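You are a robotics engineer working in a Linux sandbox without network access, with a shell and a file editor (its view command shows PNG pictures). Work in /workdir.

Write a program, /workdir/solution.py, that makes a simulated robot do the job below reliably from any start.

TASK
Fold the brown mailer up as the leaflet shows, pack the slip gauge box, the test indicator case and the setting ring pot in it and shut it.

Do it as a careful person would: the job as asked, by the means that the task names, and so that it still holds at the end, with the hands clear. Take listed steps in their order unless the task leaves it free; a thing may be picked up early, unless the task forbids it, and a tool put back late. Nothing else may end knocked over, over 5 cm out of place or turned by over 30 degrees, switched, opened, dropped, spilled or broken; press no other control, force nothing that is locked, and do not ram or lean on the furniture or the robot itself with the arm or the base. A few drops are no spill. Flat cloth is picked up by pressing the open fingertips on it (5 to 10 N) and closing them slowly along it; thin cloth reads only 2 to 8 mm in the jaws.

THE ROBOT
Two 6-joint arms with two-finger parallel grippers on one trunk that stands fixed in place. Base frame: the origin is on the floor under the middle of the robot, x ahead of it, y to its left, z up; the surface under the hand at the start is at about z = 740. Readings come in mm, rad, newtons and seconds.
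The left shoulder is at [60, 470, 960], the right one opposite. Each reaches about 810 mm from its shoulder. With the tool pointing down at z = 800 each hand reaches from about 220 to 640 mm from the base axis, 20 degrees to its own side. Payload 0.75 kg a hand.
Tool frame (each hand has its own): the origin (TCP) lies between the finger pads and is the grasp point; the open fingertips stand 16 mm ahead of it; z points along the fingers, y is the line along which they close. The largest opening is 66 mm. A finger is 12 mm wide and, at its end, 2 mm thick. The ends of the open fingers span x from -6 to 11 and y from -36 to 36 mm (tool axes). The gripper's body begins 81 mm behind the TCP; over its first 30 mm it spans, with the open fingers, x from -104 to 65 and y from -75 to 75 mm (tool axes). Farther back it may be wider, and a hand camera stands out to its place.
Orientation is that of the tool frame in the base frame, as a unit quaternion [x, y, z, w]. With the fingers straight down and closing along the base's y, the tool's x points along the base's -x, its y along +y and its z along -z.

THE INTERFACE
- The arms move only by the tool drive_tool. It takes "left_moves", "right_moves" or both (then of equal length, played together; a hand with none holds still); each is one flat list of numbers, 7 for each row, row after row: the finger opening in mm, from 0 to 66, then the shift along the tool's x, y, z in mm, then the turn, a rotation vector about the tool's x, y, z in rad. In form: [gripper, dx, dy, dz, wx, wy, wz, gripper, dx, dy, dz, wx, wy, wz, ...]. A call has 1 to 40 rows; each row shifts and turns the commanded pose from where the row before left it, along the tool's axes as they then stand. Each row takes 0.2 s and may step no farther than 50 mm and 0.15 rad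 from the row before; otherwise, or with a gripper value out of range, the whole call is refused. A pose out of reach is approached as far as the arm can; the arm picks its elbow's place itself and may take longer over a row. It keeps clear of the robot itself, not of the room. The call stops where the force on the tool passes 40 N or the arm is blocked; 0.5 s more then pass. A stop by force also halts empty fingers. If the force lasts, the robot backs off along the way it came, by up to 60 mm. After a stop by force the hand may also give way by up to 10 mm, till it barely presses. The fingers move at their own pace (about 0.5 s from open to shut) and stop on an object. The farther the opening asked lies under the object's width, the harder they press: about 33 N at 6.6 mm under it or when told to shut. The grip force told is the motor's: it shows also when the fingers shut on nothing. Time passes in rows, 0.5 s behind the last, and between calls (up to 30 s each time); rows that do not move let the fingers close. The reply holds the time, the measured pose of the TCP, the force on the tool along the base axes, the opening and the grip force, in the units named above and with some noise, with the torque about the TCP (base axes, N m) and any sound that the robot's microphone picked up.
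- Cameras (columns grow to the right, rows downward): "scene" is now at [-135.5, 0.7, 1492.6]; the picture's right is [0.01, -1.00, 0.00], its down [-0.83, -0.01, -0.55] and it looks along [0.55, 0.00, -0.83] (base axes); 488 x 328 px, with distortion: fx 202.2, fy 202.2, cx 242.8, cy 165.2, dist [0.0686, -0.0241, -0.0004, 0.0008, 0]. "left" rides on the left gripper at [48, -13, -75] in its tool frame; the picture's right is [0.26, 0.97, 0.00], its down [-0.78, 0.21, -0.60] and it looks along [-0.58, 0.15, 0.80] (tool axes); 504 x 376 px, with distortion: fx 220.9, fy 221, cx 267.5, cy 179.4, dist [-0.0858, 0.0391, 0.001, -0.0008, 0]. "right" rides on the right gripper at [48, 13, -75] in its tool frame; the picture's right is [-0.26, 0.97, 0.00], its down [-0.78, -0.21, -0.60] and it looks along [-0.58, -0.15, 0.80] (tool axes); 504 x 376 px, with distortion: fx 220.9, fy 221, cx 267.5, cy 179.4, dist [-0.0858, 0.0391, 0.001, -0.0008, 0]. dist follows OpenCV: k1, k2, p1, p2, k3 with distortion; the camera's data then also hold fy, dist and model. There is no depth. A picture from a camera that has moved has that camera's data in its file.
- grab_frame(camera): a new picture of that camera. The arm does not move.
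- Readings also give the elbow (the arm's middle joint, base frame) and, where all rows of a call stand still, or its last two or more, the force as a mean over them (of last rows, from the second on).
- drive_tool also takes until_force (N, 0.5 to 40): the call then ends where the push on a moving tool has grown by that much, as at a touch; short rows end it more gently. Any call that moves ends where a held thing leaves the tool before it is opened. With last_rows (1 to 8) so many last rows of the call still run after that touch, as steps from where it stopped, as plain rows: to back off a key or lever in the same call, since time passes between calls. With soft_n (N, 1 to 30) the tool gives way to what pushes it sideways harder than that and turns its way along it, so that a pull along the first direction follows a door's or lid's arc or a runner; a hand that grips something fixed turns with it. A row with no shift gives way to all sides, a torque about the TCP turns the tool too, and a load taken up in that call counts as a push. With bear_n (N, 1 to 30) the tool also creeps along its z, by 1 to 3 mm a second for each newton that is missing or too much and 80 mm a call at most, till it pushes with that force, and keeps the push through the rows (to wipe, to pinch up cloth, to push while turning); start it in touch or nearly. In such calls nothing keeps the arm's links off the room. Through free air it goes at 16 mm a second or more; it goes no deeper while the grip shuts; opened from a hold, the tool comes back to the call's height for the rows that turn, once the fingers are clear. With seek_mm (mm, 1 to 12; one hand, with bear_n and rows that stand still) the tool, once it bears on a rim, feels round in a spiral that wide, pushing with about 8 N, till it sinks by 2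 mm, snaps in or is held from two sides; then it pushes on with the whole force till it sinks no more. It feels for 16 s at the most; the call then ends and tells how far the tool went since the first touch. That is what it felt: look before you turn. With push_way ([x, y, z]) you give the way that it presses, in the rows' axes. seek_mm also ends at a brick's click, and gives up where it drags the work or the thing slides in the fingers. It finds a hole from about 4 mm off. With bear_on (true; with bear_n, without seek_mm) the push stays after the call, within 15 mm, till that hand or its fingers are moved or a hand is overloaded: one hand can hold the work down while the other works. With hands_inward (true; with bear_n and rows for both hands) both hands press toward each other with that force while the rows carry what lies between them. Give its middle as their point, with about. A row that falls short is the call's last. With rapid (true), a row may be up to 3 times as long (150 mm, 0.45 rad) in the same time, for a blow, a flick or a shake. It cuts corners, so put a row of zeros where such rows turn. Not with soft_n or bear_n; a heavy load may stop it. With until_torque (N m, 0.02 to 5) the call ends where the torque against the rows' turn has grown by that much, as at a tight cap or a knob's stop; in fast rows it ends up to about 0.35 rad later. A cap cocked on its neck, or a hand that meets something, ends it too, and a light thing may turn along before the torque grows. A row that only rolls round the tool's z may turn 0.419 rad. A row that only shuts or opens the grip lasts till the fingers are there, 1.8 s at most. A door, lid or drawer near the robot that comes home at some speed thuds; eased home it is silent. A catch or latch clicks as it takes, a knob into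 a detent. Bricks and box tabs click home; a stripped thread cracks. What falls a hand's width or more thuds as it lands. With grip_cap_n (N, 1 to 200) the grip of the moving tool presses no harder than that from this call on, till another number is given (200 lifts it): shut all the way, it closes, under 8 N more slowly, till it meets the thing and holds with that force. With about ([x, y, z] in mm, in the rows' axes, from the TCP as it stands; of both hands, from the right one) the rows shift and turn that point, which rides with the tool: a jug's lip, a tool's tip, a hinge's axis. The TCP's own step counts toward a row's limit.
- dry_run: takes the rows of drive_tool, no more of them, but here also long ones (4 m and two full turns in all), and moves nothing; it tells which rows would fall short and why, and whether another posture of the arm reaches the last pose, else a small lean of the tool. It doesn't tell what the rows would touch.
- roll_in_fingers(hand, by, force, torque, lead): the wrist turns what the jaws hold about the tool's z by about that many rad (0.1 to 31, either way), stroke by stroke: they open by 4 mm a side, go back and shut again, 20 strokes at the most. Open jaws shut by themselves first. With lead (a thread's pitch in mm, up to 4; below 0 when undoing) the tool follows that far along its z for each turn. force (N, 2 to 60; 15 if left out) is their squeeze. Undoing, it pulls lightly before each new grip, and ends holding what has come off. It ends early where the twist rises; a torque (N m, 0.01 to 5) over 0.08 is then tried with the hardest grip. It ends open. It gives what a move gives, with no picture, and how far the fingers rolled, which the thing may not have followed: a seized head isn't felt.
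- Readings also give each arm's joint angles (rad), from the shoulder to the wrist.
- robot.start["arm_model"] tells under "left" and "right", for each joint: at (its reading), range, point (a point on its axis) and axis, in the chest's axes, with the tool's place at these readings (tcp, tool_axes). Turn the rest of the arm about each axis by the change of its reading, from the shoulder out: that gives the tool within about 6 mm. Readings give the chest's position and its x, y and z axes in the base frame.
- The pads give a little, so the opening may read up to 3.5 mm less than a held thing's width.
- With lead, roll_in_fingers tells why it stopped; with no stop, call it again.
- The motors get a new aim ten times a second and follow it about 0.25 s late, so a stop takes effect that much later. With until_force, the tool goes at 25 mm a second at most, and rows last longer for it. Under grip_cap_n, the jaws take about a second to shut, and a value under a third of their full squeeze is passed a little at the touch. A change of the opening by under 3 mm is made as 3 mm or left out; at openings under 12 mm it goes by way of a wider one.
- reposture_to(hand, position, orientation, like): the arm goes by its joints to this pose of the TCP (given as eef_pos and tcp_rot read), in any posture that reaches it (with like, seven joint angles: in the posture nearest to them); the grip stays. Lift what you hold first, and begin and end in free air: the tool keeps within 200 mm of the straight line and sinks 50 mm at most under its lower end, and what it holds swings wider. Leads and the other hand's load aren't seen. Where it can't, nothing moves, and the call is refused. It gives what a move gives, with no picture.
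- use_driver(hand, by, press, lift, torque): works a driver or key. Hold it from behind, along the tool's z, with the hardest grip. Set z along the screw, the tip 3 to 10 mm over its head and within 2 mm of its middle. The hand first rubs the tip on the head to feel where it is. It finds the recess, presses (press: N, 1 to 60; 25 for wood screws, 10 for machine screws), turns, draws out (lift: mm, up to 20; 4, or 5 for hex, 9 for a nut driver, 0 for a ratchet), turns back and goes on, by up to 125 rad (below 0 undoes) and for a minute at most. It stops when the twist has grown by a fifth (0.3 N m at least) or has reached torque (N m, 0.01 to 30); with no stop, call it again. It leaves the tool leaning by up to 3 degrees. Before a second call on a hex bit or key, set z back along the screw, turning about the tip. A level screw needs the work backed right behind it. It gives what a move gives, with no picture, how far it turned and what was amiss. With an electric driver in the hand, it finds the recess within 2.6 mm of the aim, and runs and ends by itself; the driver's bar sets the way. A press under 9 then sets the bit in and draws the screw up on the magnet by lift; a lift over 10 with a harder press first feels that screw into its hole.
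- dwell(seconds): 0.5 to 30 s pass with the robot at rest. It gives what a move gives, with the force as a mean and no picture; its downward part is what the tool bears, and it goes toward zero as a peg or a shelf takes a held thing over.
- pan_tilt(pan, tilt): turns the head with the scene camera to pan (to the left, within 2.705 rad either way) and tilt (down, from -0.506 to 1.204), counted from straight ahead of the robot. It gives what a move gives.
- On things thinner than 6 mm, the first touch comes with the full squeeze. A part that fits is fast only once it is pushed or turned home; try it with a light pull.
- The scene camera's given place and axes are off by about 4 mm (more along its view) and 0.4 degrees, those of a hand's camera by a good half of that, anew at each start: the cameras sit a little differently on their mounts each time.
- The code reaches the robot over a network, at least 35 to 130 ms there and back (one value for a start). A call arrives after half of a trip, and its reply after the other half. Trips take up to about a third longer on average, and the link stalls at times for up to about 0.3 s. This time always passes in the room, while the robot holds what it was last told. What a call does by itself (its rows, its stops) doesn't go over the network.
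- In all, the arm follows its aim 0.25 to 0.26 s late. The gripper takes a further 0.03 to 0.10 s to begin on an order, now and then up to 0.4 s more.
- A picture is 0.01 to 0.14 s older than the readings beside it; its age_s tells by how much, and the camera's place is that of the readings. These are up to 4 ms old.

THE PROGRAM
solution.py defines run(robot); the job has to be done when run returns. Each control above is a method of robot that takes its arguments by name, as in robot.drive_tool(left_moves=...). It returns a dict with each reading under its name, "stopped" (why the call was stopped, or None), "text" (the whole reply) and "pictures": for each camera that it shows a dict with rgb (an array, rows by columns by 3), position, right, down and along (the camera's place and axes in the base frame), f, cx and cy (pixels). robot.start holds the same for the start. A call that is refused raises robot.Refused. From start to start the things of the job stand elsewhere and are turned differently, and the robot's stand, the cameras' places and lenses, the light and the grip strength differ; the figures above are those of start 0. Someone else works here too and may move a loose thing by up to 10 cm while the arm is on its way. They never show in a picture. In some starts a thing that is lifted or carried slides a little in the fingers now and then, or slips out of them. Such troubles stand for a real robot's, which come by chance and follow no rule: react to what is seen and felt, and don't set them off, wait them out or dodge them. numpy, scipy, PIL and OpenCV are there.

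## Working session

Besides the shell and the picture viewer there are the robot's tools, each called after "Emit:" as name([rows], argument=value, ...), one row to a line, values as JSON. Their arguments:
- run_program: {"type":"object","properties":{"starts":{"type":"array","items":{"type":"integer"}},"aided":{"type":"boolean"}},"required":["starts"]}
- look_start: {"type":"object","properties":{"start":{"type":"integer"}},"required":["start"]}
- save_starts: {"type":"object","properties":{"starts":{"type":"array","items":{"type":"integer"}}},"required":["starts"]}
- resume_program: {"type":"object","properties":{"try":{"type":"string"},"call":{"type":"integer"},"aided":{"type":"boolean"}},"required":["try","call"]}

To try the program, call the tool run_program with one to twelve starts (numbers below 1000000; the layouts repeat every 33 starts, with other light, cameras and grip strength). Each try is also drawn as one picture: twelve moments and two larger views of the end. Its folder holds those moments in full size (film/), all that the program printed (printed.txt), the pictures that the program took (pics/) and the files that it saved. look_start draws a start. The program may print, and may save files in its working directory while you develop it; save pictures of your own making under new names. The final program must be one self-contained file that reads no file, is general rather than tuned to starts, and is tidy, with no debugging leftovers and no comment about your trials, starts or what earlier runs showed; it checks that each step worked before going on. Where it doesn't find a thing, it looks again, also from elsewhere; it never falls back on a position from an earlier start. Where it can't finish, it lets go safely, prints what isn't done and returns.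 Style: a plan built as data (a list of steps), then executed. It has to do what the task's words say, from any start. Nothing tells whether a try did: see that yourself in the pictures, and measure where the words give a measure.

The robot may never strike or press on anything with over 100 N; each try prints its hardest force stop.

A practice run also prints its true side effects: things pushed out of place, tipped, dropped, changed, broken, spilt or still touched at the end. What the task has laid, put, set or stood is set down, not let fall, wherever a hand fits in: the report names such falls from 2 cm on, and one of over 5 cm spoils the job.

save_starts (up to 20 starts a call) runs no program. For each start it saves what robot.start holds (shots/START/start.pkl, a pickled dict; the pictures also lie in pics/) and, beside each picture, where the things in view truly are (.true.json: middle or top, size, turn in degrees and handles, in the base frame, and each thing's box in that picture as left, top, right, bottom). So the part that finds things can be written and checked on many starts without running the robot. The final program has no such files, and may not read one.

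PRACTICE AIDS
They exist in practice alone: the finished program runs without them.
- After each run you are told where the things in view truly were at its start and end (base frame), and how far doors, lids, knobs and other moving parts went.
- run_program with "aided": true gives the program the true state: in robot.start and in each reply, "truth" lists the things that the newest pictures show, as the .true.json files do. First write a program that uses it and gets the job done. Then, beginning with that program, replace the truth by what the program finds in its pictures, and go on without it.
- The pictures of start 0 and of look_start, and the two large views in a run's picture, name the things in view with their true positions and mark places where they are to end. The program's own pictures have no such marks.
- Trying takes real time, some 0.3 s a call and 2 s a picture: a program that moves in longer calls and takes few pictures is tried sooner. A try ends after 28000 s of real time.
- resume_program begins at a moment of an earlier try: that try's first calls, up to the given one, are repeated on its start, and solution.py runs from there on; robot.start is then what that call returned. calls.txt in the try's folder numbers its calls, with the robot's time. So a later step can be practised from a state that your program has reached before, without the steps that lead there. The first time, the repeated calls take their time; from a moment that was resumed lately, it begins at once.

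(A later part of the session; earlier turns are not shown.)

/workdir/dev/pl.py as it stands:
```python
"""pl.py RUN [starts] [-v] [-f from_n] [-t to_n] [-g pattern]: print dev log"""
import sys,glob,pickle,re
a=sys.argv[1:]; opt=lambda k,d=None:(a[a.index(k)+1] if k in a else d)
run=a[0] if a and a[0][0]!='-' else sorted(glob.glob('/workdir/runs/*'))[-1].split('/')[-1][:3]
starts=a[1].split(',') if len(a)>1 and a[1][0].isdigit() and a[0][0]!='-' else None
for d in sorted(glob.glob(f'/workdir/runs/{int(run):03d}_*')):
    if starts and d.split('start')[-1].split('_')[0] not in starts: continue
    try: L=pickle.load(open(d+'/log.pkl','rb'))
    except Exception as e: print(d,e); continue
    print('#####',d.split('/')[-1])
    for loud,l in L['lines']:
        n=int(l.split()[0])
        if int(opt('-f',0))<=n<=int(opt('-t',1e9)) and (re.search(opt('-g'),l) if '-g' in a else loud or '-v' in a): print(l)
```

Emit:
run_program(starts=[26,28,3,31,6,11], aided=true)

```text
start 26: the program ran to its end; ended at 950 s after 557 calls; force stops 0; side effects: none; picture: runs/072_start26/film.png
truly, at the start (base frame, mm): brown mailer middle [358.0, -87.0, 741.0], turned -54.0 degrees; slip gauge box middle [419.0, 230.0, 754.0], turned 91.0 degrees; brown mailer inside top [362.0, -85.0, 743.0], turned -54.0 degrees; test indicator case middle [499.0, 226.0, 754.0], turned 82.0 degrees; setting ring pot middle [577.0, 221.0, 754.0], turned 87.0 degrees; brown mailer front wall middle [291.0, -136.0, 741.0], turned to 0.0 degrees (shut 90.0, open 0.0); brown mailer back wall middle [426.0, -38.0, 741.0], turned to -0.0 degrees (shut 90.0, open 0.0); brown mailer right front ear middle [363.0, -232.0, 741.0], turned to -0.0 degrees (shut 90.0, open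 0.0); brown mailer right outer wall middle [432.0, -188.0, 741.0], turned to -0.0 degrees (shut 90.0, open 0.0); brown mailer left front ear middle [222.0, -38.0, 741.0], turned to -0.0 degrees (shut 90.0, open 0.0); brown mailer left outer wall middle [285.0, 14.0, 741.0], turned to -0.0 degrees (shut 90.0, open 0.0); brown mailer right wall top middle [450.0, -212.0, 741.0], turned to 0.0 degrees (shut 90.0, open 0.0); brown mailer right back ear middle [495.0, -136.0, 741.0], turned to 0.0 degrees (shut 90.0, open 0.0); brown mailer left wall top middle [267.0, 38.0, 741.0], turned to 0.0 degrees (shut 90.0, open 0.0); brown mailer left back ear middle [354.0, 58.0, 741.0], turned to 0.0 degrees (shut 90.0, open 0.0); brown mailer right inner wall middle [467.0, -236.0, 741.0], turned to 0.0 degrees (shut 90.0, open 0.0)
truly, at the end (base frame, mm): brown mailer left wall top middle [389.0, 85.0, 795.0], turned to 79.9 degrees (shut 90.0, open 0.0); brown mailer right wall top middle [384.0, -105.0, 795.0], turned to 79.7 degrees (shut 90.0, open 0.0); brown mailer left lid wing middle [389.0, 77.0, 773.0], turned to 88.8 degrees (shut 90.0, open 0.0); brown mailer left outer wall middle [389.0, 88.0, 768.0], turned to 89.6 degrees (shut 90.0, open 0.0); brown mailer left inner wall middle [389.0, 81.0, 770.0], turned to 99.2 degrees (shut 90.0, open 0.0); brown mailer right lid wing middle [384.0, -97.0, 773.0], turned to 88.8 degrees (shut 90.0, open 0.0); brown mailer right outer wall middle [384.0, -109.0, 768.0], turned to 89.6 degrees (shut 90.0, open 0.0); brown mailer right inner wall middle [384.0, -101.0, 770.0], turned to 99.4 degrees (shut 90.0, open 0.0); brown mailer lid middle [387.0, -10.0, 792.0], turned to 91.2 degrees (shut 90.0, open 0.0);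 brown mailer front wall middle [330.0, -9.0, 768.0], turned to 89.3 degrees (shut 90.0, open 0.0); brown mailer tuck flap middle [333.0, -9.0, 767.0], turned to 88.3 degrees (shut 90.0, open 0.0); brown mailer back wall middle [443.0, -12.0, 768.0], turned to 91.2 degrees (shut 90.0, open 0.0); outgoing tray middle [502.0, 230.0, 747.0], turned 87.0 degrees; black banana plug middle [502.0, -375.0, 746.0], turned -90.0 degrees; red banana plug middle [502.0, 395.0, 746.0], turned -90.0 degrees; black banana plug middle [502.0, -415.0, 746.0], turned -90.0 degrees
truly, parts that move: brown mailer front wall turns from 90 (shut) to 0 (open) degrees: 0 at the start, 0 to 90.8 on the way, 89.3 at the end; brown mailer back wall turns from 90 (shut) to 0 (open) degrees: -0 at the start, -0 to 156.6 on the way, 91.2 at the end; brown mailer right front ear turns from 90 (shut) to 0 (open) degrees: -0 at the start, -0 to 149.3 on the way, 89.5 at the end; brown mailer right outer wall turns from 90 (shut) to 0 (open) degrees: -0 at the start, -0 to 90.5 on the way, 89.6 at the end; brown mailer left front ear turns from 90 (shut) to 0 (open) degrees: -0 at the start, -0 to 153.9 on the way, 89.5 at the end; brown mailer left outer wall turns from 90 (shut) to 0 (open) degrees: -0 at the start, -0 to 90.5 on the way, 89.6 at the end; brown mailer right wall top turns from 90 (shut) to 0 (open) degrees: 0 at the start, -0.1 to 99 on the way, 79.7 at the end; brown mailer right back ear turns from 90 (shut) to 0 (open) degrees: 0 at the start, -58.2 to 153.3 on the way, 89.5 at the end

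start 28: the program ran to its end; ended at 671 s after 405 calls; force stops 0; side effects: parcel tray was pushed out of place; picture: runs/072_start28/film.png
truly, at the start (base frame, mm): brown mailer middle [389.0, -111.0, 741.0], turned -93.0 degrees; slip gauge box middle [415.0, 173.0, 754.0], turned 168.0 degrees; brown mailer inside top [393.0, -111.0, 743.0], turned -93.0 degrees; test indicator case middle [437.0, 250.0, 754.0], turned 159.0 degrees; setting ring pot middle [458.0, 326.0, 754.0], turned 164.0 degrees; outgoing tray middle [437.0, 250.0, 747.0], turned 164.0 degrees; brown mailer front wall middle [307.0, -106.0, 741.0], turned to -0.0 degrees (shut 90.0, open 0.0); brown mailer left front ear middle [315.0, 13.0, 741.0], turned to -0.0 degrees (shut 90.0, open 0.0); brown mailer left inner wall middle [400.0, 73.0, 741.0], turned to 0.0 degrees (shut 90.0, open 0.0); red banana plug middle [602.0, 295.0, 746.0], turned -90.0 degrees; brown mailer left outer wall middle [397.0, 14.0, 741.0], turned to -0.0 degrees (shut 90.0, open 0.0); red banana plug middle [602.0, 335.0, 746.0], turned -90.0 degrees; brown mailer left wall top middle [399.0, 44.0, 741.0], turned to 0.0 degrees (shut 90.0, open 0.0); yellow banana plug middle [602.0, 380.0, 746.0], turned -90.0 degrees; brown mailer right front ear middle [301.0, -226.0, 741.0], turned to -0.0 degrees (shut 90.0, open 0.0); yellow banana plug middle [602.0, 420.0, 746.0], turned -90.0 degrees
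truly, at the end (base frame, mm): brown mailer middle [404.0, -92.0, 741.0], turned -89.0 degrees; slip gauge box middle [396.0, 331.0, 754.0], turned -175.0 degrees; brown mailer inside top [408.0, -92.0, 743.0], turned -89.0 degrees; test indicator case middle [395.0, 411.0, 754.0], turned 176.0 degrees; setting ring pot middle [393.0, 489.0, 754.0], turned -179.0 degrees; brown mailer left lid wing middle [458.0, 15.0, 851.0], turned to 0.1 degrees (shut 90.0, open 0.0); brown mailer right lid wing middle [460.0, -198.0, 851.0], turned to -0.1 degrees (shut 90.0, open 0.0); brown mailer tuck flap middle [458.0, -91.0, 927.0], turned to 1.0 degrees (shut 90.0, open 0.0); brown mailer left inner wall middle [403.0, 21.0, 807.0], turned to 39.4 degrees (shut 90.0, open 0.0); brown mailer right wall top middle [405.0, -187.0, 795.0], turned to 80.1 degrees (shut 90.0, open 0.0); brown mailer left wall top middle [403.0, 40.0, 786.0], turned to 47.5 degrees (shut 90.0, open 0.0); brown mailer lid middle [459.0, -91.0, 849.0], turned to -0.4 degrees (shut 90.0, open 0.0); brown mailer right front ear middle [373.0, -187.0, 767.0], turned to 89.5 degrees (shut 90.0, open 0.0); brown mailer right inner wall middle [405.0, -183.0, 770.0], turned to 99.0 degrees (shut 90.0, open 0.0); brown mailer right outer wall middle [405.0, -190.0, 768.0], turned to 89.6 degrees (shut 90.0, open 0.0); brown mailer left front ear middle [371.0, 2.0, 767.0], turned to 92.0 degrees (shut 90.0, open 0.0)
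truly, parts that move: brown mailer front wall turns from 90 (shut) to 0 (open) degrees: -0 at the start, -0 to 90.5 on the way, 89.5 at the end; brown mailer left front ear turns from 90 (shut) to 0 (open) degrees: -0 at the start, -0 to 155.7 on the way, 92 at the end; brown mailer left inner wall turns from 90 (shut) to 0 (open) degrees: 0 at the start, 0 to 75.3 on the way, 39.4 at the end; brown mailer left outer wall turns from 90 (shut) to 0 (open) degrees: -0 at the start, -0.1 to 90.5 on the way, 50 at the end; brown mailer left wall top turns from 90 (shut) to 0 (open) degrees: 0 at the start, -0.5 to 98.6 on the way, 47.5 at the end; brown mailer right front ear turns from 90 (shut) to 0 (open) degrees: -0 at the start, -0 to 90.5 on the way, 89.5 at the end; brown mailer left back ear turns from 90 (shut) to 0 (open) degrees: 0 at the start, -74.6 to 150.9 on the way, 89.1 at the end; brown mailer back wall turns from 90 (shut) to 0 (open) degrees: -0 at the start, -0 to 161.3 on the way, 91 at the end

start 3: the program ran to its end; ended at 691 s after 405 calls; force stops 0; side effects: parcel tray was pushed out of place; picture: runs/072_start3/film.png
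truly, at the start (base frame, mm): brown mailer middle [360.0, -369.0, 741.0], turned -96.0 degrees; slip gauge box middle [526.0, 2.0, 754.0], turned -90.0 degrees; brown mailer inside top [364.0, -369.0, 743.0], turned -96.0 degrees; test indicator case middle [446.0, 7.0, 754.0], turned -99.0 degrees; setting ring pot middle [369.0, 13.0, 754.0], turned -94.0 degrees; outgoing tray middle [446.0, 7.0, 747.0], turned -94.0 degrees; brown mailer front wall middle [278.0, -360.0, 741.0], turned to 0.0 degrees (shut 90.0, open 0.0); brown mailer left front ear middle [290.0, -241.0, 741.0], turned to -0.0 degrees (shut 90.0, open 0.0); brown mailer left inner wall middle [378.0, -185.0, 741.0], turned to 0.0 degrees (shut 90.0, open 0.0); brown mailer left outer wall middle [372.0, -244.0, 741.0], turned to -0.0 degrees (shut 90.0, open 0.0); brown mailer back wall middle [443.0, -377.0, 741.0], turned to -0.0 degrees (shut 90.0, open 0.0); brown mailer left wall top middle [375.0, -214.0, 741.0], turned to 0.0 degrees (shut 90.0, open 0.0); brown mailer right front ear middle [267.0, -480.0, 741.0], turned to -0.0 degrees (shut 90.0, open 0.0); brown mailer right outer wall middle [348.0, -493.0, 741.0], turned to -0.0 degrees (shut 90.0, open 0.0); brown mailer left back ear middle [453.0, -258.0, 741.0], turned to 0.0 degrees (shut 90.0, open 0.0); red banana plug middle [502.0, 145.0, 746.0], turned -90.0 degrees
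truly, at the end (base frame, mm): brown mailer middle [414.0, -84.0, 741.0], turned -89.0 degrees; slip gauge box middle [423.0, 321.0, 754.0], turned -87.0 degrees; brown mailer inside top [418.0, -84.0, 743.0], turned -89.0 degrees; test indicator case middle [343.0, 321.0, 754.0], turned -95.0 degrees; setting ring pot middle [265.0, 322.0, 754.0], turned -91.0 degrees; brown mailer left lid wing middle [470.0, 22.0, 851.0], turned to 0.1 degrees (shut 90.0, open 0.0); brown mailer left inner wall middle [412.0, 43.0, 814.0], turned to 42.3 degrees (shut 90.0, open 0.0); brown mailer right lid wing middle [472.0, -190.0, 851.0], turned to -0.5 degrees (shut 90.0, open 0.0); brown mailer tuck flap middle [471.0, -84.0, 927.0], turned to 1.2 degrees (shut 90.0, open 0.0); brown mailer right wall top middle [415.0, -180.0, 795.0], turned to 79.7 degrees (shut 90.0, open 0.0); brown mailer left wall top middle [412.0, 49.0, 786.0], turned to 14.6 degrees (shut 90.0, open 0.0); brown mailer lid middle [471.0, -84.0, 849.0], turned to 0.1 degrees (shut 90.0, open 0.0); brown mailer right front ear middle [383.0, -180.0, 767.0], turned to 89.5 degrees (shut 90.0, open 0.0); brown mailer left front ear middle [381.0, 11.0, 767.0], turned to 88.6 degrees (shut 90.0, open 0.0); brown mailer right inner wall middle [415.0, -176.0, 770.0], turned to 99.4 degrees (shut 90.0, open 0.0); brown mailer right outer wall middle [415.0, -183.0, 768.0], turned to 89.6 degrees (shut 90.0, open 0.0)
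truly, parts that move: brown mailer front wall turns from 90 (shut) to 0 (open) degrees: 0 at the start, 0 to 91.1 on the way, 89.6 at the end; brown mailer left front ear turns from 90 (shut) to 0 (open) degrees: -0 at the start, -0 to 152.4 on the way, 88.6 at the end; brown mailer left inner wall turns from 90 (shut) to 0 (open) degrees: 0 at the start, 0 to 92.5 on the way, 42.3 at the end; brown mailer left outer wall turns from 90 (shut) to 0 (open) degrees: -0 at the start, -0 to 90.5 on the way, 60.5 at the end; brown mailer back wall turns from 90 (shut) to 0 (open) degrees: -0 at the start, -0 to 160.3 on the way, 89.7 at the end; brown mailer left wall top turns from 90 (shut) to 0 (open) degrees: 0 at the start, -2.3 to 98.8 on the way, 14.6 at the end; brown mailer right front ear turns from 90 (shut) to 0 (open) degrees: -0 at the start, -0 to 151.6 on the way, 89.5 at the end; brown mailer right outer wall turns from 90 (shut) to 0 (open) degrees: -0 at the start, -0 to 90.5 on the way, 89.6 at the end

start 31: the program ran to its end; ended at 1055 s after 620 calls; force stops 0; side effects: none; picture: runs/072_start31/film.png
truly, at the start (base frame, mm): brown mailer middle [471.0, -247.0, 741.0], turned 129.0 degrees; slip gauge box middle [453.0, 45.0, 754.0], turned 99.0 degrees; brown mailer inside top [467.0, -250.0, 743.0], turned 129.0 degrees; test indicator case middle [533.0, 52.0, 754.0], turned 90.0 degrees; setting ring pot middle [610.0, 58.0, 754.0], turned 95.0 degrees; brown mailer back wall middle [406.0, -299.0, 741.0], turned to -0.0 degrees (shut 90.0, open 0.0); brown mailer right back ear middle [332.0, -205.0, 741.0], turned to 0.0 degrees (shut 90.0, open 0.0); brown mailer right outer wall middle [393.0,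 -150.0, 741.0], turned to -0.0 degrees (shut 90.0, open 0.0); brown mailer lid middle [342.0, -350.0, 741.0], turned to -0.0 degrees (shut 90.0, open 0.0); brown mailer right lid wing middle [275.0, -268.0, 741.0], turned to 0.0 degrees (shut 90.0, open 0.0); brown mailer right wall top middle [374.0, -126.0, 741.0], turned to 0.0 degrees (shut 90.0, open 0.0); brown mailer right inner wall middle [356.0, -103.0, 741.0], turned to 0.0 degrees (shut 90.0, open 0.0); brown mailer front wall middle [535.0, -196.0, 741.0], turned to 0.0 degrees (shut 90.0, open 0.0); brown mailer left back ear middle [481.0, -392.0, 741.0], turned to 0.0 degrees (shut 90.0, open 0.0); brown mailer right front ear middle [460.0, -103.0, 741.0], turned to -0.0 degrees (shut 90.0, open 0.0); brown mailer tuck flap middle [281.0, -398.0, 741.0], turned to -0.0 degrees (shut 90.0, open 0.0)
truly, at the end (base frame, mm): brown mailer left wall top middle [376.0, -79.0, 795.0], turned to 79.8 degrees (shut 90.0, open 0.0); brown mailer right wall top middle [367.0, -269.0, 795.0], turned to 79.8 degrees (shut 90.0, open 0.0); brown mailer left lid wing middle [376.0, -87.0, 773.0], turned to 88.8 degrees (shut 90.0, open 0.0); brown mailer right lid wing middle [368.0, -262.0, 773.0], turned to 88.8 degrees (shut 90.0, open 0.0); brown mailer left outer wall middle [376.0, -76.0, 768.0], turned to 89.6 degrees (shut 90.0, open 0.0); brown mailer left inner wall middle [376.0, -83.0, 770.0], turned to 99.3 degrees (shut 90.0, open 0.0); brown mailer right inner wall middle [368.0, -266.0, 770.0], turned to 99.3 degrees (shut 90.0, open 0.0); brown mailer right outer wall middle [367.0, -273.0, 768.0], turned to 89.6 degrees (shut 90.0, open 0.0); brown mailer lid middle [372.0, -174.0, 792.0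], turned to 91.4 degrees (shut 90.0, open 0.0); brown mailer front wall middle [315.0, -172.0, 768.0], turned to 89.4 degrees (shut 90.0, open 0.0); brown mailer tuck flap middle [318.0, -172.0, 767.0], turned to 88.1 degrees (shut 90.0, open 0.0); brown mailer back wall middle [428.0, -177.0, 768.0], turned to 90.9 degrees (shut 90.0, open 0.0); outgoing tray middle [521.0, 51.0, 747.0], turned 94.0 degrees; red banana plug middle [602.0, 195.0, 746.0], turned -90.0 degrees; red banana plug middle [602.0, 235.0, 746.0], turned -90.0 degrees
truly, parts that move: brown mailer back wall turns from 90 (shut) to 0 (open) degrees: -0 at the start, -0 to 159.9 on the way, 90.9 at the end; brown mailer right back ear turns from 90 (shut) to 0 (open) degrees: 0 at the start, -34.5 to 156.9 on the way, 89.5 at the end; brown mailer right outer wall turns from 90 (shut) to 0 (open) degrees: -0 at the start, -0.1 to 90.5 on the way, 89.6 at the end; brown mailer lid turns from 90 (shut) to 0 (open) degrees: -0 at the start, -0.4 to 91.5 on the way, 91.4 at the end; brown mailer right lid wing turns from 90 (shut) to 0 (open) degrees: 0 at the start, -1 to 117.9 on the way, 88.8 at the end; brown mailer right wall top turns from 90 (shut) to 0 (open) degrees: 0 at the start, -0.1 to 98.6 on the way, 79.8 at the end; brown mailer right inner wall turns from 90 (shut) to 0 (open) degrees: 0 at the start, -0.2 to 110.5 on the way, 99.3 at the end; brown mailer front wall turns from 90 (shut) to 0 (open) degrees: 0 at the start, 0 to 91.4 on the way, 89.4 at the end

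start 6: the program ran to its end; ended at 364 s after 245 calls; force stops 2, the hardest at 40 N; side effects: parcel tray was pushed out of place; kelvin yellow lead a was pushed out of place; picture: runs/072_start6/film.png
truly, at the start (base frame, mm): brown mailer middle [312.0, -312.0, 741.0], turned -107.0 degrees; slip gauge box middle [437.0, 12.0, 754.0], turned -91.0 degrees; brown mailer inside top [316.0, -313.0, 743.0], turned -107.0 degrees; test indicator case middle [358.0, 19.0, 754.0], turned -100.0 degrees; setting ring pot middle [280.0, 26.0, 754.0], turned -95.0 degrees; outgoing tray middle [358.0, 19.0, 747.0], turned -95.0 degrees; brown mailer left inner wall middle [365.0, -136.0, 741.0], turned to 0.0 degrees (shut 90.0, open 0.0); brown mailer left front ear middle [268.0, -174.0, 741.0], turned to -0.0 degrees (shut 90.0, open 0.0); brown mailer left wall top middle [356.0, -164.0, 741.0], turned to 0.0 degrees (shut 90.0, open 0.0); brown mailer left outer wall middle [348.0, -192.0, 741.0], turned to -0.0 degrees (shut 90.0, open 0.0); red banana plug middle [452.0, 145.0, 746.0], turned -90.0 degrees; red banana plug middle [452.0, 185.0, 746.0], turned -90.0 degrees; brown mailer right back ear middle [356.0, -450.0, 741.0], turned to 0.0 degrees (shut 90.0, open 0.0); brown mailer back wall middle [392.0, -336.0, 741.0], turned to -0.0 degrees (shut 90.0, open 0.0); brown mailer right lid wing middle [440.0, -461.0, 741.0], turned to 0.0 degrees (shut 90.0, open 0.0); brown mailer lid middle [469.0, -359.0, 741.0], turned to -0.0 degrees (shut 90.0, open 0.0)
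truly, at the end (base frame, mm): brown mailer middle [364.0, 5.0, 741.0], turned -164.0 degrees; slip gauge box middle [403.0, 316.0, 754.0], turned -87.0 degrees; brown mailer inside top [365.0, 1.0, 743.0], turned -164.0 degrees; test indicator case middle [323.0, 318.0, 754.0], turned -96.0 degrees; setting ring pot middle [245.0, 319.0, 754.0], turned -89.0 degrees; brown mailer tuck flap middle [391.0, -89.0, 923.0], turned to 1.3 degrees (shut 90.0, open 0.0); brown mailer right lid wing middle [285.0, -102.0, 848.0], turned to 0.2 degrees (shut 90.0, open 0.0); brown mailer lid middle [387.0, -73.0, 847.0], turned to 0.6 degrees (shut 90.0, open 0.0); brown mailer front wall middle [343.0, 79.0, 758.0], turned to 39.2 degrees (shut 90.0, open 0.0); brown mailer right back ear middle [267.0, -88.0, 766.0], turned to -0.8 degrees (shut 90.0, open 0.0); brown mailer left lid wing middle [489.0, -44.0, 848.0], turned to -2.2 degrees (shut 90.0, open 0.0); brown mailer back wall middle [382.0, -55.0, 767.0], turned to 76.5 degrees (shut 90.0, open 0.0); brown mailer left front ear middle [458.0, 111.0, 757.0], turned to 0.0 degrees (shut 90.0, open 0.0); brown mailer right front ear middle [228.0, 45.0, 757.0], turned to 0.0 degrees (shut 90.0, open 0.0); red banana plug middle [463.0, 149.0, 746.0], turned -94.0 degrees; brown mailer right outer wall middle [244.0, -29.0, 741.0], turned to 0.0 degrees (shut 90.0, open 0.0)
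truly, parts that move: brown mailer left inner wall turns from 90 (shut) to 0 (open) degrees: 0 at the start, 0 to 0.6 on the way, 0.3 at the end; brown mailer left front ear turns from 90 (shut) to 0 (open) degrees: -0 at the start, -0 to -0 on the way, 0 at the end; brown mailer left wall top turns from 90 (shut) to 0 (open) degrees: 0 at the start, -0.5 to 0.2 on the way, -0.3 at the end; brown mailer left outer wall turns from 90 (shut) to 0 (open) degrees: -0 at the start, -0.1 to 1.4 on the way, 0 at the end; brown mailer right back ear turns from 90 (shut) to 0 (open) degrees: 0 at the start, -1.7 to 0.1 on the way, -0.8 at the end; brown mailer back wall turns from 90 (shut) to 0 (open) degrees: -0 at the start, -0 to 139.3 on the way, 76.5 at the end; brown mailer right lid wing turns from 90 (shut) to 0 (open) degrees: 0 at the start, 0 to 0.2 on the way, 0.2 at the end; brown mailer lid turns from 90 (shut) to 0 (open) degrees: -0 at the start, -5.5 to 1.2 on the way, 0.6 at the end

start 11: the program ran to its end; ended at 958 s after 566 calls; force stops 0; side effects: none; picture: runs/072_start11/film.png
truly, at the start (base frame, mm): brown mailer middle [460.0, -292.0, 741.0], turned -176.0 degrees; slip gauge box middle [500.0, 44.0, 754.0], turned -84.0 degrees; brown mailer inside top [460.0, -296.0, 743.0], turned -176.0 degrees; test indicator case middle [420.0, 42.0, 754.0], turned -93.0 degrees; setting ring pot middle [342.0, 40.0, 754.0], turned -88.0 degrees; outgoing tray middle [420.0, 42.0, 747.0], turned -88.0 degrees; brown mailer back wall middle [465.0, -375.0, 741.0], turned to -0.0 degrees (shut 90.0, open 0.0); brown mailer right back ear middle [345.0, -380.0, 741.0], turned to 0.0 degrees (shut 90.0, open 0.0);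 brown mailer lid middle [470.0, -456.0, 741.0], turned to -0.0 degrees (shut 90.0, open 0.0); brown mailer right outer wall middle [335.0, -299.0, 741.0], turned to -0.0 degrees (shut 90.0, open 0.0); brown mailer right lid wing middle [364.0, -464.0, 741.0], turned to 0.0 degrees (shut 90.0, open 0.0); brown mailer right wall top middle [305.0, -301.0, 741.0], turned to 0.0 degrees (shut 90.0, open 0.0); brown mailer right inner wall middle [276.0, -303.0, 741.0], turned to 0.0 degrees (shut 90.0, open 0.0); brown mailer front wall middle [454.0, -209.0, 741.0], turned to 0.0 degrees (shut 90.0, open 0.0); brown mailer left back ear middle [584.0, -366.0, 741.0], turned to 0.0 degrees (shut 90.0, open 0.0); brown mailer right front ear middle [335.0, -217.0, 741.0], turned to -0.0 degrees (shut 90.0, open 0.0)
truly, at the end (base frame, mm): brown mailer right wall top middle [353.0, -278.0, 795.0], turned to 80.2 degrees (shut 90.0, open 0.0); brown mailer left wall top middle [371.0, -89.0, 795.0], turned to 79.7 degrees (shut 90.0, open 0.0); brown mailer right lid wing middle [353.0, -270.0, 773.0], turned to 88.8 degrees (shut 90.0, open 0.0); brown mailer left lid wing middle [370.0, -96.0, 773.0], turned to 88.8 degrees (shut 90.0, open 0.0); brown mailer right inner wall middle [353.0, -274.0, 770.0], turned to 98.9 degrees (shut 90.0, open 0.0); brown mailer right outer wall middle [352.0, -281.0, 768.0], turned to 89.6 degrees (shut 90.0, open 0.0); brown mailer left outer wall middle [371.0, -85.0, 768.0], turned to 89.6 degrees (shut 90.0, open 0.0); brown mailer left inner wall middle [370.0, -92.0, 770.0], turned to 99.4 degrees (shut 90.0, open 0.0); brown mailer lid middle [362.0, -183.0, 792.0], turned to 91.0 degrees (shut 90.0, open 0.0); brown mailer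 front wall middle [305.0, -178.0, 768.0], turned to 89.1 degrees (shut 90.0, open 0.0); brown mailer tuck flap middle [308.0, -178.0, 767.0], turned to 88.5 degrees (shut 90.0, open 0.0); outgoing tray middle [417.0, 40.0, 747.0], turned -88.0 degrees; brown mailer back wall middle [417.0, -189.0, 768.0], turned to 91.3 degrees (shut 90.0, open 0.0); red banana plug middle [552.0, 145.0, 746.0], turned -90.0 degrees; red banana plug middle [552.0, 185.0, 746.0], turned -90.0 degrees; yellow banana plug middle [552.0, 230.0, 746.0], turned -90.0 degrees
truly, parts that move: brown mailer back wall turns from 90 (shut) to 0 (open) degrees: -0 at the start, -0 to 161.1 on the way, 91.3 at the end; brown mailer right back ear turns from 90 (shut) to 0 (open) degrees: 0 at the start, -38.5 to 150.5 on the way, 89.5 at the end; brown mailer lid turns from 90 (shut) to 0 (open) degrees: -0 at the start, -0.7 to 91 on the way, 91 at the end; brown mailer right outer wall turns from 90 (shut) to 0 (open) degrees: -0 at the start, -0.2 to 90.5 on the way, 89.6 at the end; brown mailer right lid wing turns from 90 (shut) to 0 (open) degrees: 0 at the start, -1.5 to 115.8 on the way, 88.8 at the end; brown mailer right wall top turns from 90 (shut) to 0 (open) degrees: 0 at the start, -0.2 to 99 on the way, 80.2 at the end; brown mailer right inner wall turns from 90 (shut) to 0 (open) degrees: 0 at the start, 0 to 110.3 on the way, 98.9 at the end; brown mailer front wall turns from 90 (shut) to 0 (open) degrees: 0 at the start, 0 to 91.3 on the way, 89.1 at the end
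```

```bash
cd /workdir; python3 dev/pl.py 72 -g '!!|==.* [1-9] t=' | cut -c1-200; python3 dev/pl.py 72 28 -v -f 268 | cut -c1-150
```

```text
##### 072_start11
74 == slide the blank between the hands 1 t=109
87 == slide the blank between the hands 2 t=128
566 !! The mailer is folded, packed and shut.
##### 072_start26
93 == slide the blank between the hands 1 t=136
106 == slide the blank between the hands 2 t=158
557 !! The mailer is folded, packed and shut.
##### 072_start28
93 == slide the blank between the hands 1 t=138
349 == roll the left wall and lock it 1 t=590
361 !! roll the left wall and lock it: the inner wall has caught on an ear
376 == roll the left wall and lock it 2 t=629
388 !! roll the left wall and lock it: the inner wall has caught on an ear
405 !! Stopped (roll the left wall and lock it). Not done: roll the left wall and lock it; bring the box to the middle; pack the slip gauge box; pack the test indicator case; pack the setting ring pot
##### 072_start3
76 == slide the blank between the hands 1 t=132
89 == slide the blank between the hands 2 t=152
345 == roll the left wall and lock it 1 t=597
374 == roll the left wall and lock it 2 t=644
405 !! Stopped (roll the left wall and lock it). Not done: roll the left wall and lock it; bring the box to the middle; pack the slip gauge box; pack the test indicator case; pack the setting ring pot
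##### 072_start31
86 !! slide the blank between the hands: a pose was out of reach
101 == slide the blank between the hands 1 t=149
114 == slide the blank between the hands 2 t=168
127 == slide the blank between the hands 3 t=187
417 !! pack the slip gauge box: stopped in row 3 (left hand): the held thing left the tool
431 == pack the slip gauge box 1 t=713
620 !! The mailer is folded, packed and shut.
##### 072_start6
84 !! slide the blank between the hands: stopped in row 3 (right hand): the force on the tool passed its limit at 40 N (the readings are from after the stop)
98 == slide the blank between the hands 1 t=159
110 == slide the blank between the hands 2 t=174
213 !! stand the back wall up: stopped in row 5 (right hand): the force on the tool passed its limit at 40 N (the readings are from after the stop)
228 == stand the back wall up 1 t=347
229 !! stand the back wall up: the right hand has no clear way
245 !! Stopped (stand the back wall up). Not done: stand the back wall up; turn the box to face the robot; fold the left ears in; fold the right ears in; roll the right wall and lock it; roll the left
##### 072_start28
269  ear r 63,32,21 e1,2,-0 F1,-3,1 g0.0 box-1,-1,-2 t0 F=90 B=86 lfe=92 lbe=89 rbe=152
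271  rest r 141,29,21 e-0,0,-1 F-0,-2,2 g0.0 box-1,-1,-2 t0 F=90 B=86 lfe=92 lbe=89 rbe=91
281 look [404.4 -80.1 -88.9] err [ 0.6 -1.   0.7] [94. 95. 86.] F=52 B=86 lfe=92 lbe=89 rfe=90 rbe=91 | err 
281 == roll the right wall and lock it  t=478
285  front l -50,-66,18 e3,8,6 F-0,0,6 g2.2 box-1,-6,0 t0 F=77 B=86 lfe=92 lbe=89 rfe=90
289  carried l -52,-56,19 e1,0,2 F-2,-1,3 g2.2 box-2,1,-1 t0 F=90 B=86 lfe=92 lbe=89 rfe=90
294  square r 110,54,119 e-1,0,-2 F-2,5,-2 g2.2 box-2,1,-1 t0 F=90 B=92 lfe=92 lbe=89 rfe=90 rbe=91
299  tilt l -55,-57,30 e-0,-1,-0 F3,4,-2 g2.2 box-3,-0,-1 t6 F=86 B=92 lfe=92 lbe=89 lo=4
301  under r 196,2,6 e2,2,-1 F2,-2,0 g0.0 box-4,2,-1 t0 F=90 B=92 lfe=92 lbe=89 rfe=90 rbe=91 ro=9 rt=5 ri=4
302  stood r 103,-3,87 e-2,-3,-2 F2,-4,3 g35.6 box-4,2,-1 t0 F=90 lfe=92 lbe=89 rfe=90 rbe=91 ro=90 rt=10 ri=8
303  rolled r 94,1,37 e-4,1,0 F0,-0,3 g56.5 box-4,2,-1 t0 F=90 lfe=92 lbe=89 rfe=90 rbe=90 ro=87 rt=90 ri=43
304  low r 82,1,14 e1,1,-0 F-0,-0,3 g32.8 box-4,2,-1 t0 F=90 B=91 lfe=92 lbe=89 rfe=90 rbe=90 ro=90 rt=99 ri=54
305  rock r 91,4,15 e8,4,1 F0,2,-4 g8.3 box-6,3,0 t0 F=90 B=91 lfe=92 lbe=89 rfe=90 rbe=90 ro=90 rt=70 ri=111
306  rock r 92,3,15 e-4,3,1 F-3,3,8 g9.0 box-5,3,-1 t0 F=90 B=91 lfe=92 lbe=89 rfe=90 rbe=90 ro=90 rt=75 ri=105
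307  rock r 92,1,14 e-0,1,-0 F-6,6,4 g9.0 box-5,2,-1 t0 F=90 B=91 lfe=92 lbe=89 rfe=90 rbe=90 ro=90 rt=75 ri=106
308  rock r 93,0,13 e-3,0,-0 F-1,-1,11 g9.0 box-4,1,-2 t0 F=90 B=91 lfe=92 lbe=89 rfe=90 rbe=90 ro=90 rt=80 ri=100 heard: click, click
309  rock r 93,0,13 e1,0,-1 F0,-1,-1 g8.6 box-4,1,-2 t0 F=90 B=91 lfe=92 lbe=89 rfe=90 rbe=90 ro=90 rt=80 ri=100
320 look [408.3 -84.7 -89.6] err [ 0.6 -0.6 -0. ] [97. 94. 86.] F=90 B=91 lfe=92 lbe=89 rfe=90 rbe=90 ro=90 rt=80 ri=99 | err 
320 == roll the left wall and lock it  t=542
324  front r 53,-55,14 e1,1,-1 F2,-2,1 g2.2 box-2,0,0 t0 F=90 B=91 lfe=92 rfe=90 ro=90 rt=80 ri=99
328  carried r 52,-56,15 e-0,0,-1 F3,-2,2 g2.2 box-3,-0,-1 t0 F=89 B=91 lfe=92 rfe=90 ro=90 rt=80 ri=99
331  tilt r 55,-53,29 e0,3,-1 F-3,3,-2 g2.2 box-1,3,-1 t5 F=89 B=91 rfe=90 ro=90 rt=80 ri=99
333  under l -194,1,7 e-0,1,1 F-2,-2,2 g0.0 box2,1,-2 t0 F=89 B=91 lfe=92 lbe=89 lo=10 lt=6 li=5 rfe=90 ro=90 rt=80 ri=99
334  stood l -103,-4,89 e2,-4,0 F-5,-4,2 g36.4 box2,-0,-1 t0 F=89 lfe=92 lbe=90 lo=90 lt=11 li=9 rfe=90 ro=90 rt=80 ri=99
335  rolled l -92,-3,39 e5,-3,2 F1,-0,3 g56.9 box2,-0,-1 t0 F=89 lfe=91 lbe=89 lo=86 lt=83 li=46 rfe=90 ro=90 rt=80 ri=99
336  low l -80,2,19 e0,2,5 F1,2,2 g32.4 box2,-0,-1 t0 F=89 lfe=90 lbe=90 lo=90 lt=99 li=50 rfe=90 ro=90 rt=80 ri=99
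337  rock l -84,4,19 e-1,4,5 F2,3,1 g22.3 box3,1,-2 t0 F=89 lfe=90 lbe=90 lo=90 lt=93 li=67 rfe=90 ro=90 rt=80 ri=99
338  rock l -85,4,19 e1,4,5 F2,2,1 g21.2 box3,1,-2 t0 F=89 lfe=90 lbe=90 lo=90 lt=89 li=72 rfe=90 ro=90 rt=80 ri=99
349 look [407.  -86.1 -90.1] err [ 1.3 -1.   0.5] [97. 97. 87.] F=90 B=91 lfe=90 lbe=89 lo=50 lt=52 li=36 rfe=90 rbe=90 ro=90 rt=80 ri=99 | err lfe=3
349 == roll the left wall and lock it 1 t=590
353  front r 53,-55,14 e0,2,-2 F1,-1,1 g2.2 box-2,1,-0 t0 F=89 B=91 lfe=90 rfe=90 ro=90 rt=80 ri=99
357  carried r 53,-56,15 e1,1,-2 F1,-3,1 g2.2 box-2,-1,0 t0 F=89 B=91 lfe=90 rfe=90 ro=90 rt=80 ri=99
360  stood l -92,-2,58 e-3,-2,-4 F-4,-3,0 g54.0 box-1,-1,0 t0 F=89 lfe=90 lo=71 lt=66 li=42 rfe=90 ro=90 rt=80 ri=99
361  rolled l -89,-0,47 e9,-0,10 F-1,-1,10 g57.2 box-1,-1,0 t0 F=89 B=91 lfe=90 lo=74 lt=47 li=74 rfe=90 ro=90 rt=80 ri=99
361 !! roll the left wall and lock it: the inner wall has caught on an ear
361  trouble l -89,-0,47 e9,-0,10 F-1,-1,10 g57.2 box-1,-1,0 t0 F=89 B=91 lfe=90 lo=74 lt=47 li=74 rfe=90 ro=90 rt=80 ri=99
361  trouble r 54,-57,14 e2,-1,-3 F-2,3,9 g2.2 box-1,-1,0 t0 F=89 B=91 lfe=90 lo=74 lt=47 li=74 rfe=90 ro=90 rt=80 ri=99
376 look [402.3 -90.8 -88.8] err [ 1.5 -0.7  0.8] [97. 98. 89.] F=89 B=91 lfe=91 lbe=89 lo=50 lt=47 li=38 rfe=90 rbe=90 ro=90 rt=80 ri=99 | err 
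376 == roll the left wall and lock it 2 t=629
380  front r 50,-56,16 e-2,0,0 F1,-1,1 g2.2 box-2,-1,-1 t0 F=89 B=91 lfe=91 rfe=90 ro=90 rt=80 ri=99
384  carried r 52,-57,16 e-1,-0,-0 F2,-3,2 g2.2 box0,-0,-1 t0 F=89 B=91 lfe=91 rfe=90 ro=90 rt=80 ri=99
387  stood l -92,-2,59 e-2,-2,-5 F-4,-2,1 g53.6 box1,-0,-1 t0 F=89 lfe=91 lo=69 lt=64 li=43 rfe=90 ro=90 rt=80 ri=99
388  rolled l -89,-0,49 e9,-0,12 F-0,-1,11 g56.9 box1,-0,-1 t0 F=89 B=91 lfe=94 lo=72 lt=47 li=74 rfe=90 ro=90 rt=80 ri=99
388 !! roll the left wall and lock it: the inner wall has caught on an ear
388  trouble l -89,-0,49 e9,-0,12 F-0,-1,11 g56.9 box1,-0,-1 t0 F=89 B=91 lfe=94 lo=72 lt=47 li=74 rfe=90 ro=90 rt=80 ri=99
388  trouble r 53,-56,16 e0,0,-1 F-4,3,13 g2.2 box1,-0,-1 t0 F=89 B=91 lfe=94 lo=72 lt=47 li=74 rfe=90 ro=90 rt=80 ri=99
403 look [403.4 -90.1 -89.5] err [ 1.7 -1.   0. ] [97. 99. 84.] F=90 B=91 lfe=92 lbe=89 lo=50 lt=48 li=39 rfe=90 rbe=90 ro=90 rt=80 ri=99 | err 
405 !! Stopped (roll the left wall and lock it). Not done: roll the left wall and lock it; bring the box to the middle; pack the slip gauge box; pack 
405 real 1137 s, cpu 10 s, pics 106
```

View /workdir/runs/072_start26/film.png

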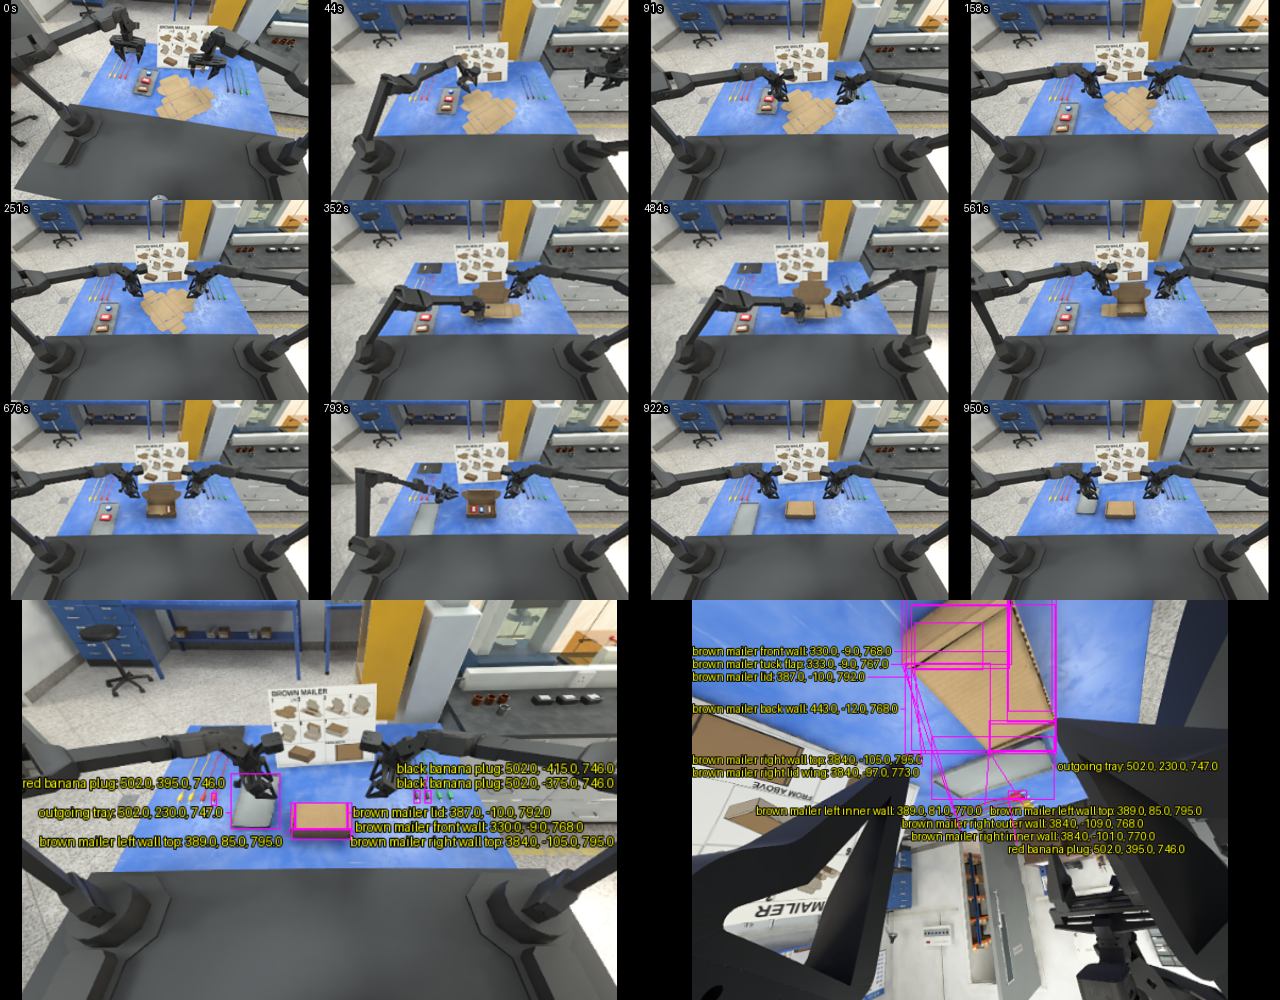

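```bash
cd /workdir; python3 dev/pl.py 72 3 -v -f 326 -t 376 | grep -v 'front r\|carried\|tilt\|under' | cut -c1-150;  python3 dev/pl.py 72 6 -v -f 60 | grep -v ' cal ' | cut -c1-150; python3 dev/pl.py 72 31 -v -f 405 -t 455 | cut -c1-150; python3 dev/pl.py 72 -g ' low |click' | cut -c1-60
```

```text
##### 072_start3
330  stood l -103,-1,88 e2,-1,-1 F-5,-4,2 g35.7 box2,-1,0 t0 F=89 lfe=90 lbe=91 lo=90 lt=11 li=9 rfe=90 ro=90 rt=80 ri=99
331  rolled l -93,-0,37 e5,-0,0 F-1,-1,3 g56.2 box2,-1,0 t0 F=89 lfe=90 lbe=90 lo=87 lt=87 li=46 rfe=90 ro=90 rt=80 ri=99
332  low l -80,3,19 e1,3,5 F-0,-0,4 g32.3 box3,-1,0 t0 F=89 lfe=90 lbe=90 lo=90 lt=99 li=49 rfe=90 ro=90 rt=80 ri=99
333  rock l -84,5,17 e-1,5,3 F-2,-1,1 g21.3 box4,-0,-1 t0 F=89 lfe=90 lbe=90 lo=90 lt=85 li=77 rfe=90 ro=90 rt=80 ri=99
334  rock l -86,5,17 e-0,5,3 F1,1,1 g17.1 box4,-0,-1 t0 F=89 lfe=90 lbe=90 lo=90 lt=76 li=92 rfe=90 ro=90 rt=80 ri=99
345 look [408.3 -86.7 -90.1] err [ 4.7 -2.1 -0.2] [96. 96. 84.] F=89 B=90 lfe=89 lbe=89 lo=51 lt=52 li=45 rfe=90 rbe=90 ro=90 rt=80 ri=99 | err lfe=4
345 == roll the left wall and lock it 1 t=597
356  stood l -92,1,52 e-2,1,-5 F-4,-3,1 g56.6 box-1,-3,0 t0 F=89 B=90 lfe=93 lo=68 lt=62 li=56 rfe=90 ro=90 rt=80 ri=99
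357  rolled l -98,0,32 e-1,0,-5 F-3,-3,0 g56.6 box-1,-3,0 t0 F=89 B=90 lfe=88 lo=59 lt=41 li=45 rfe=90 ro=90 rt=80 ri=99
358  low l -83,10,22 e-3,10,8 F-3,-0,7 g33.4 box1,-2,-1 t0 F=89 B=90 lfe=90 lo=87 lt=16 li=35 rfe=90 ro=90 rt=80 ri=99
359  rock l -86,11,21 e-2,11,7 F1,1,4 g29.6 box2,-1,-1 t0 F=89 B=90 lfe=90 lo=83 li=55 rfe=90 ro=90 rt=80 ri=99
360  rock l -85,11,21 e-4,11,7 F-12,-7,12 g29.6 box2,-1,-1 t0 F=89 B=90 lfe=90 lo=84 li=55 rfe=90 ro=90 rt=80 ri=99
374 look [409.2 -86.9 -90.4] err [ 4.6 -1.4 -0.5] [98. 95. 86.] F=90 B=90 lfe=90 lbe=89 lo=56 lt=24 li=39 rfe=90 rbe=90 ro=90 rt=80 ri=99 | err lo=-6
374 == roll the left wall and lock it 2 t=644
##### 072_start6
61 look [ 311.7 -317.  -107.1] err [ 0.5 -1.4 -0.1] [94. 92. 88.]  | err 
61 == slide the tray aside  t=112
63 tray [360.3  17.  176. ] 0.68 [358.0, 19.0, 747.0]
68  rim l -400,-69,5 e-0,-2,-1 F-2,-3,7 g2.5 box-1,-1,0 t0 
69  slid l -670,-192,5 e2,7,-0 F1,3,0 g2.5 box-1,-1,0 t0 
73 tray [334.  305.7 181.5] 0.41 [324.0, 313.0, 747.0]
79 look [ 311.8 -316.9 -107.1] err [ 0.6 -1.3 -0.1] [93. 92. 90.]  | err 
79 == slide the blank between the hands  t=142
84 !! slide the blank between the hands: stopped in row 3 (right hand): the force on the tool passed its limit at 40 N (the readings are from after th
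84  trouble l -333,-73,215 e0,0,0 F0,-1,1 g66.1 box-13,4,0 t0 
84  trouble r -9,58,7 e0,0,0 F0,1,0 g0.0 box-13,4,0 t0 
98 look [ 320.  -307.3 -107.3] err [ 0.8 -1.7 -0.3] [93. 92. 89.]  | err 
98 == slide the blank between the hands 1 t=159
103  dragged r -145,51,6 e4,6,3 F7,-4,20 g0.0 box-145,-1,-3 t0 
110 look [ 364.1 -167.8 -110.8] err [ 1.9 -1.2 -0.7] [88. 86. 86.]  | err 
110 == slide the blank between the hands 2 t=174
116  dragged r 41,24,6 e-1,-3,3 F5,-4,22 g0.0 box-130,-22,-48 t0 
123 look [ 393.3  -39.  -159.5] err [ 3.1 -1.4 -0.5] [93. 91. 93.]  | err 
123 == get to know the arms at the site  t=196
173 adjust n 31 rms 0.81 [-0.2 -0.3 -0.   1.8 -1.6  0. ] [ 0.3  0.3 -0.3 -2.6  0.8 -2. ] [ 1.9 -4.7 -0.5]
180 look [ 393.3  -38.9 -159.5] err [ 3.1 -1.4 -0.5] [97. 95. 95.]  | err 
180 == break the front and back creases  t=276
185  hold r 7,85,8 e-3,0,5 F-1,-2,24 g0.0 box1,-2,0 t0 
187  edge l 23,-109,1 e-1,1,1 F0,-17,8 g32.9 box1,-2,0 t0 
188  top l 24,7,162 e1,1,4 F1,-9,10 g29.9 box1,34,0 t69 F=14 B=67 lbe=-2 rbe=-2 ro=3
191 seesaw 24 24.3
193  pinch l 47,-62,64 e2,4,3 F2,-4,3 g2.2 box1,6,0 t27 F=3 B=27 ro=3
196  bent l 47,-54,27 e2,2,2 F2,-5,2 g2.7 box0,3,1 t2 F=82 B=26
205 look [ 394.6  -40.8 -159.5] err [ 2.4 -1.2 -0.5] [91. 89. 85.] F=40 B=26 | err 
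205 == stand the back wall up  t=319
210  hold l -169,-15,8 e-4,-0,5 F1,-1,27 g0.0 box1,-1,-1 t0 
211  under r -67,236,73 e-2,-2,0 F3,-0,2 g0.0 box1,-1,-1 t0 
212  130 r -64,20,41 e1,-8,3 F5,3,8 g0.0 box1,-1,-1 t0 F=40 B=136
213 !! stand the back wall up: stopped in row 5 (right hand): the force on the tool passed its limit at 40 N (the readings are from after the stop)
213  trouble l -171,-16,8 e0,0,0 F2,-3,3 g0.0 box-1,-5,-1 t0 F=40 B=139 L=-6 lbe=-11 lw=-7
213  trouble r -71,18,37 e0,0,0 F-1,2,5 g0.2 box-1,-5,-1 t0 F=40 B=139 L=-6 lbe=-11 lw=-7
228 look [ 366.3    0.9 -164.3] err [ 3.1 -0.5 -0.3] [89. 88. 92.] F=39 B=76 lw=-2 | err 
228 == stand the back wall up 1 t=347
229 !! stand the back wall up: the right hand has no clear way
229  trouble l -166,-18,52 e-1,-3,2 F2,-2,1 g0.0 box3,-1,0 t0 F=39 lw=-2
229  trouble r 70,179,214 e1,2,-0 F-2,-1,-0 g65.7 box3,-1,0 t0 F=39 lw=-2
243 look [ 366.8    1.  -164.3] err [ 3.6 -0.5 -0.3] [91. 85. 93.] F=39 B=76 lw=-2 | err 
245 !! Stopped (stand the back wall up). Not done: stand the back wall up; turn the box to face the robot; fold the left ears in; fold the right ears 
245 real 549 s, cpu 9 s, pics 80
##### 072_start31
406 look [394.9 -13.9 -90.1] err [-0.8  0.1  0. ] [92. 99. 80.] F=90 B=90 lfe=90 lbe=90 lo=90 lt=80 li=99 rfe=90 rbe=90 ro=90 rt=80 ri=99 | err 
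406 == pack the slip gauge box  t=675
416  grip l -376,-81,12 e-1,-1,-1 F-0,-1,3 g41.2 box0,1,-0 t0 F=90 B=90 lt=80 li=99
417 !! pack the slip gauge box: stopped in row 3 (left hand): the held thing left the tool
417  trouble l -375,-81,103 e0,0,0 F-0,-0,-3 g0.0 box0,1,-0 t0 F=90 B=90 lt=80 li=99
417  trouble r 547,-66,280 e0,0,0 F-1,2,1 g66.0 box0,1,-0 t0 F=90 B=90 lt=80 li=99
431 look [394.8 -14.1 -90.1] err [-0.9 -0.1 -0. ] [90. 99. 81.] F=90 B=90 lfe=90 lbe=90 lo=90 lt=80 li=99 rfe=90 rbe=90 ro=90 rt=80 ri=99 | err 
431 == pack the slip gauge box 1 t=713
441  grip l -376,-71,13 e0,1,-0 F-1,-1,4 g41.2 box-0,1,0 t0 F=90 B=90 lfe=90 lt=80 li=99
446  down l 53,4,18 e1,1,2 F-5,-2,2 g41.2 box-0,1,-1 t0 F=90 B=90 lfe=90 lt=80 li=99 ro=90 rt=80 ri=99
449 item [53.  3. 13.] 0.0 0
455 look [394.5 -14.6 -89.9] err [-1.3 -0.6  0.1] [89. 98. 80.] F=90 B=90 lfe=90 lbe=90 lo=90 lt=80 li=99 rfe=90 rbe=90 ro=90 rt=80 ri=99 | err 
455 == pack the test indicator case  t=752
##### 072_start11
298  low r 82,4,16 e1,4,2 F1,-1,5 g32.0 box-6,-1,-0 t0 F=91 
302  rock r 94,2,15 e-2,2,2 F1,-0,12 g9.0 box-6,-2,-1 t0 F=9
330  low l -77,-0,18 e3,-0,4 F4,2,1 g31.7 box3,-3,-1 t0 F=90
334  rock l -88,-2,17 e8,-2,4 F-1,-1,15 g8.6 box3,-4,-0 t0 F
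##### 072_start26
317  low r 81,2,16 e0,2,2 F-0,0,4 g32.0 box-3,1,0 t0 F=91 B=
321  rock r 93,1,15 e-3,1,2 F0,-1,12 g8.8 box-3,-0,0 t0 F=91
349  low l -81,4,17 e-1,4,3 F0,0,2 g32.3 box2,3,-1 t0 F=89 l
353  rock l -93,2,16 e3,2,2 F-0,1,12 g8.8 box2,1,0 t0 F=89 l
##### 072_start28
304  low r 82,1,14 e1,1,-0 F-0,-0,3 g32.8 box-4,2,-1 t0 F=90
308  rock r 93,0,13 e-3,0,-0 F-1,-1,11 g9.0 box-4,1,-2 t0 F=
336  low l -80,2,19 e0,2,5 F1,2,2 g32.4 box2,-0,-1 t0 F=89 l
##### 072_start3
300  low r 79,2,14 e-2,2,-0 F-1,-0,2 g33.4 box-5,-2,0 t0 F=9
304  rock r 91,-1,13 e-5,-1,-1 F-0,-2,11 g8.7 box-4,-4,0 t0 
332  low l -80,3,19 e1,3,5 F-0,-0,4 g32.3 box3,-1,0 t0 F=89 
358  low l -83,10,22 e-3,10,8 F-3,-0,7 g33.4 box1,-2,-1 t0 F
388  low l -83,9,24 e-2,9,10 F-0,1,2 g32.7 box3,-0,-1 t0 F=8
##### 072_start31
338  low r 81,3,16 e0,3,2 F0,1,3 g32.8 box-4,4,-0 t0 F=91 B=
342  rock r 92,2,15 e-4,2,1 F1,-1,13 g8.8 box-4,3,-0 t0 F=91
371  low l -80,3,17 e0,3,3 F4,2,1 g32.8 box3,3,-1 t0 F=89 lf
375  rock l -91,-0,15 e5,-0,1 F1,-1,14 g8.8 box4,1,-0 t0 F=8
##### 072_start6
```

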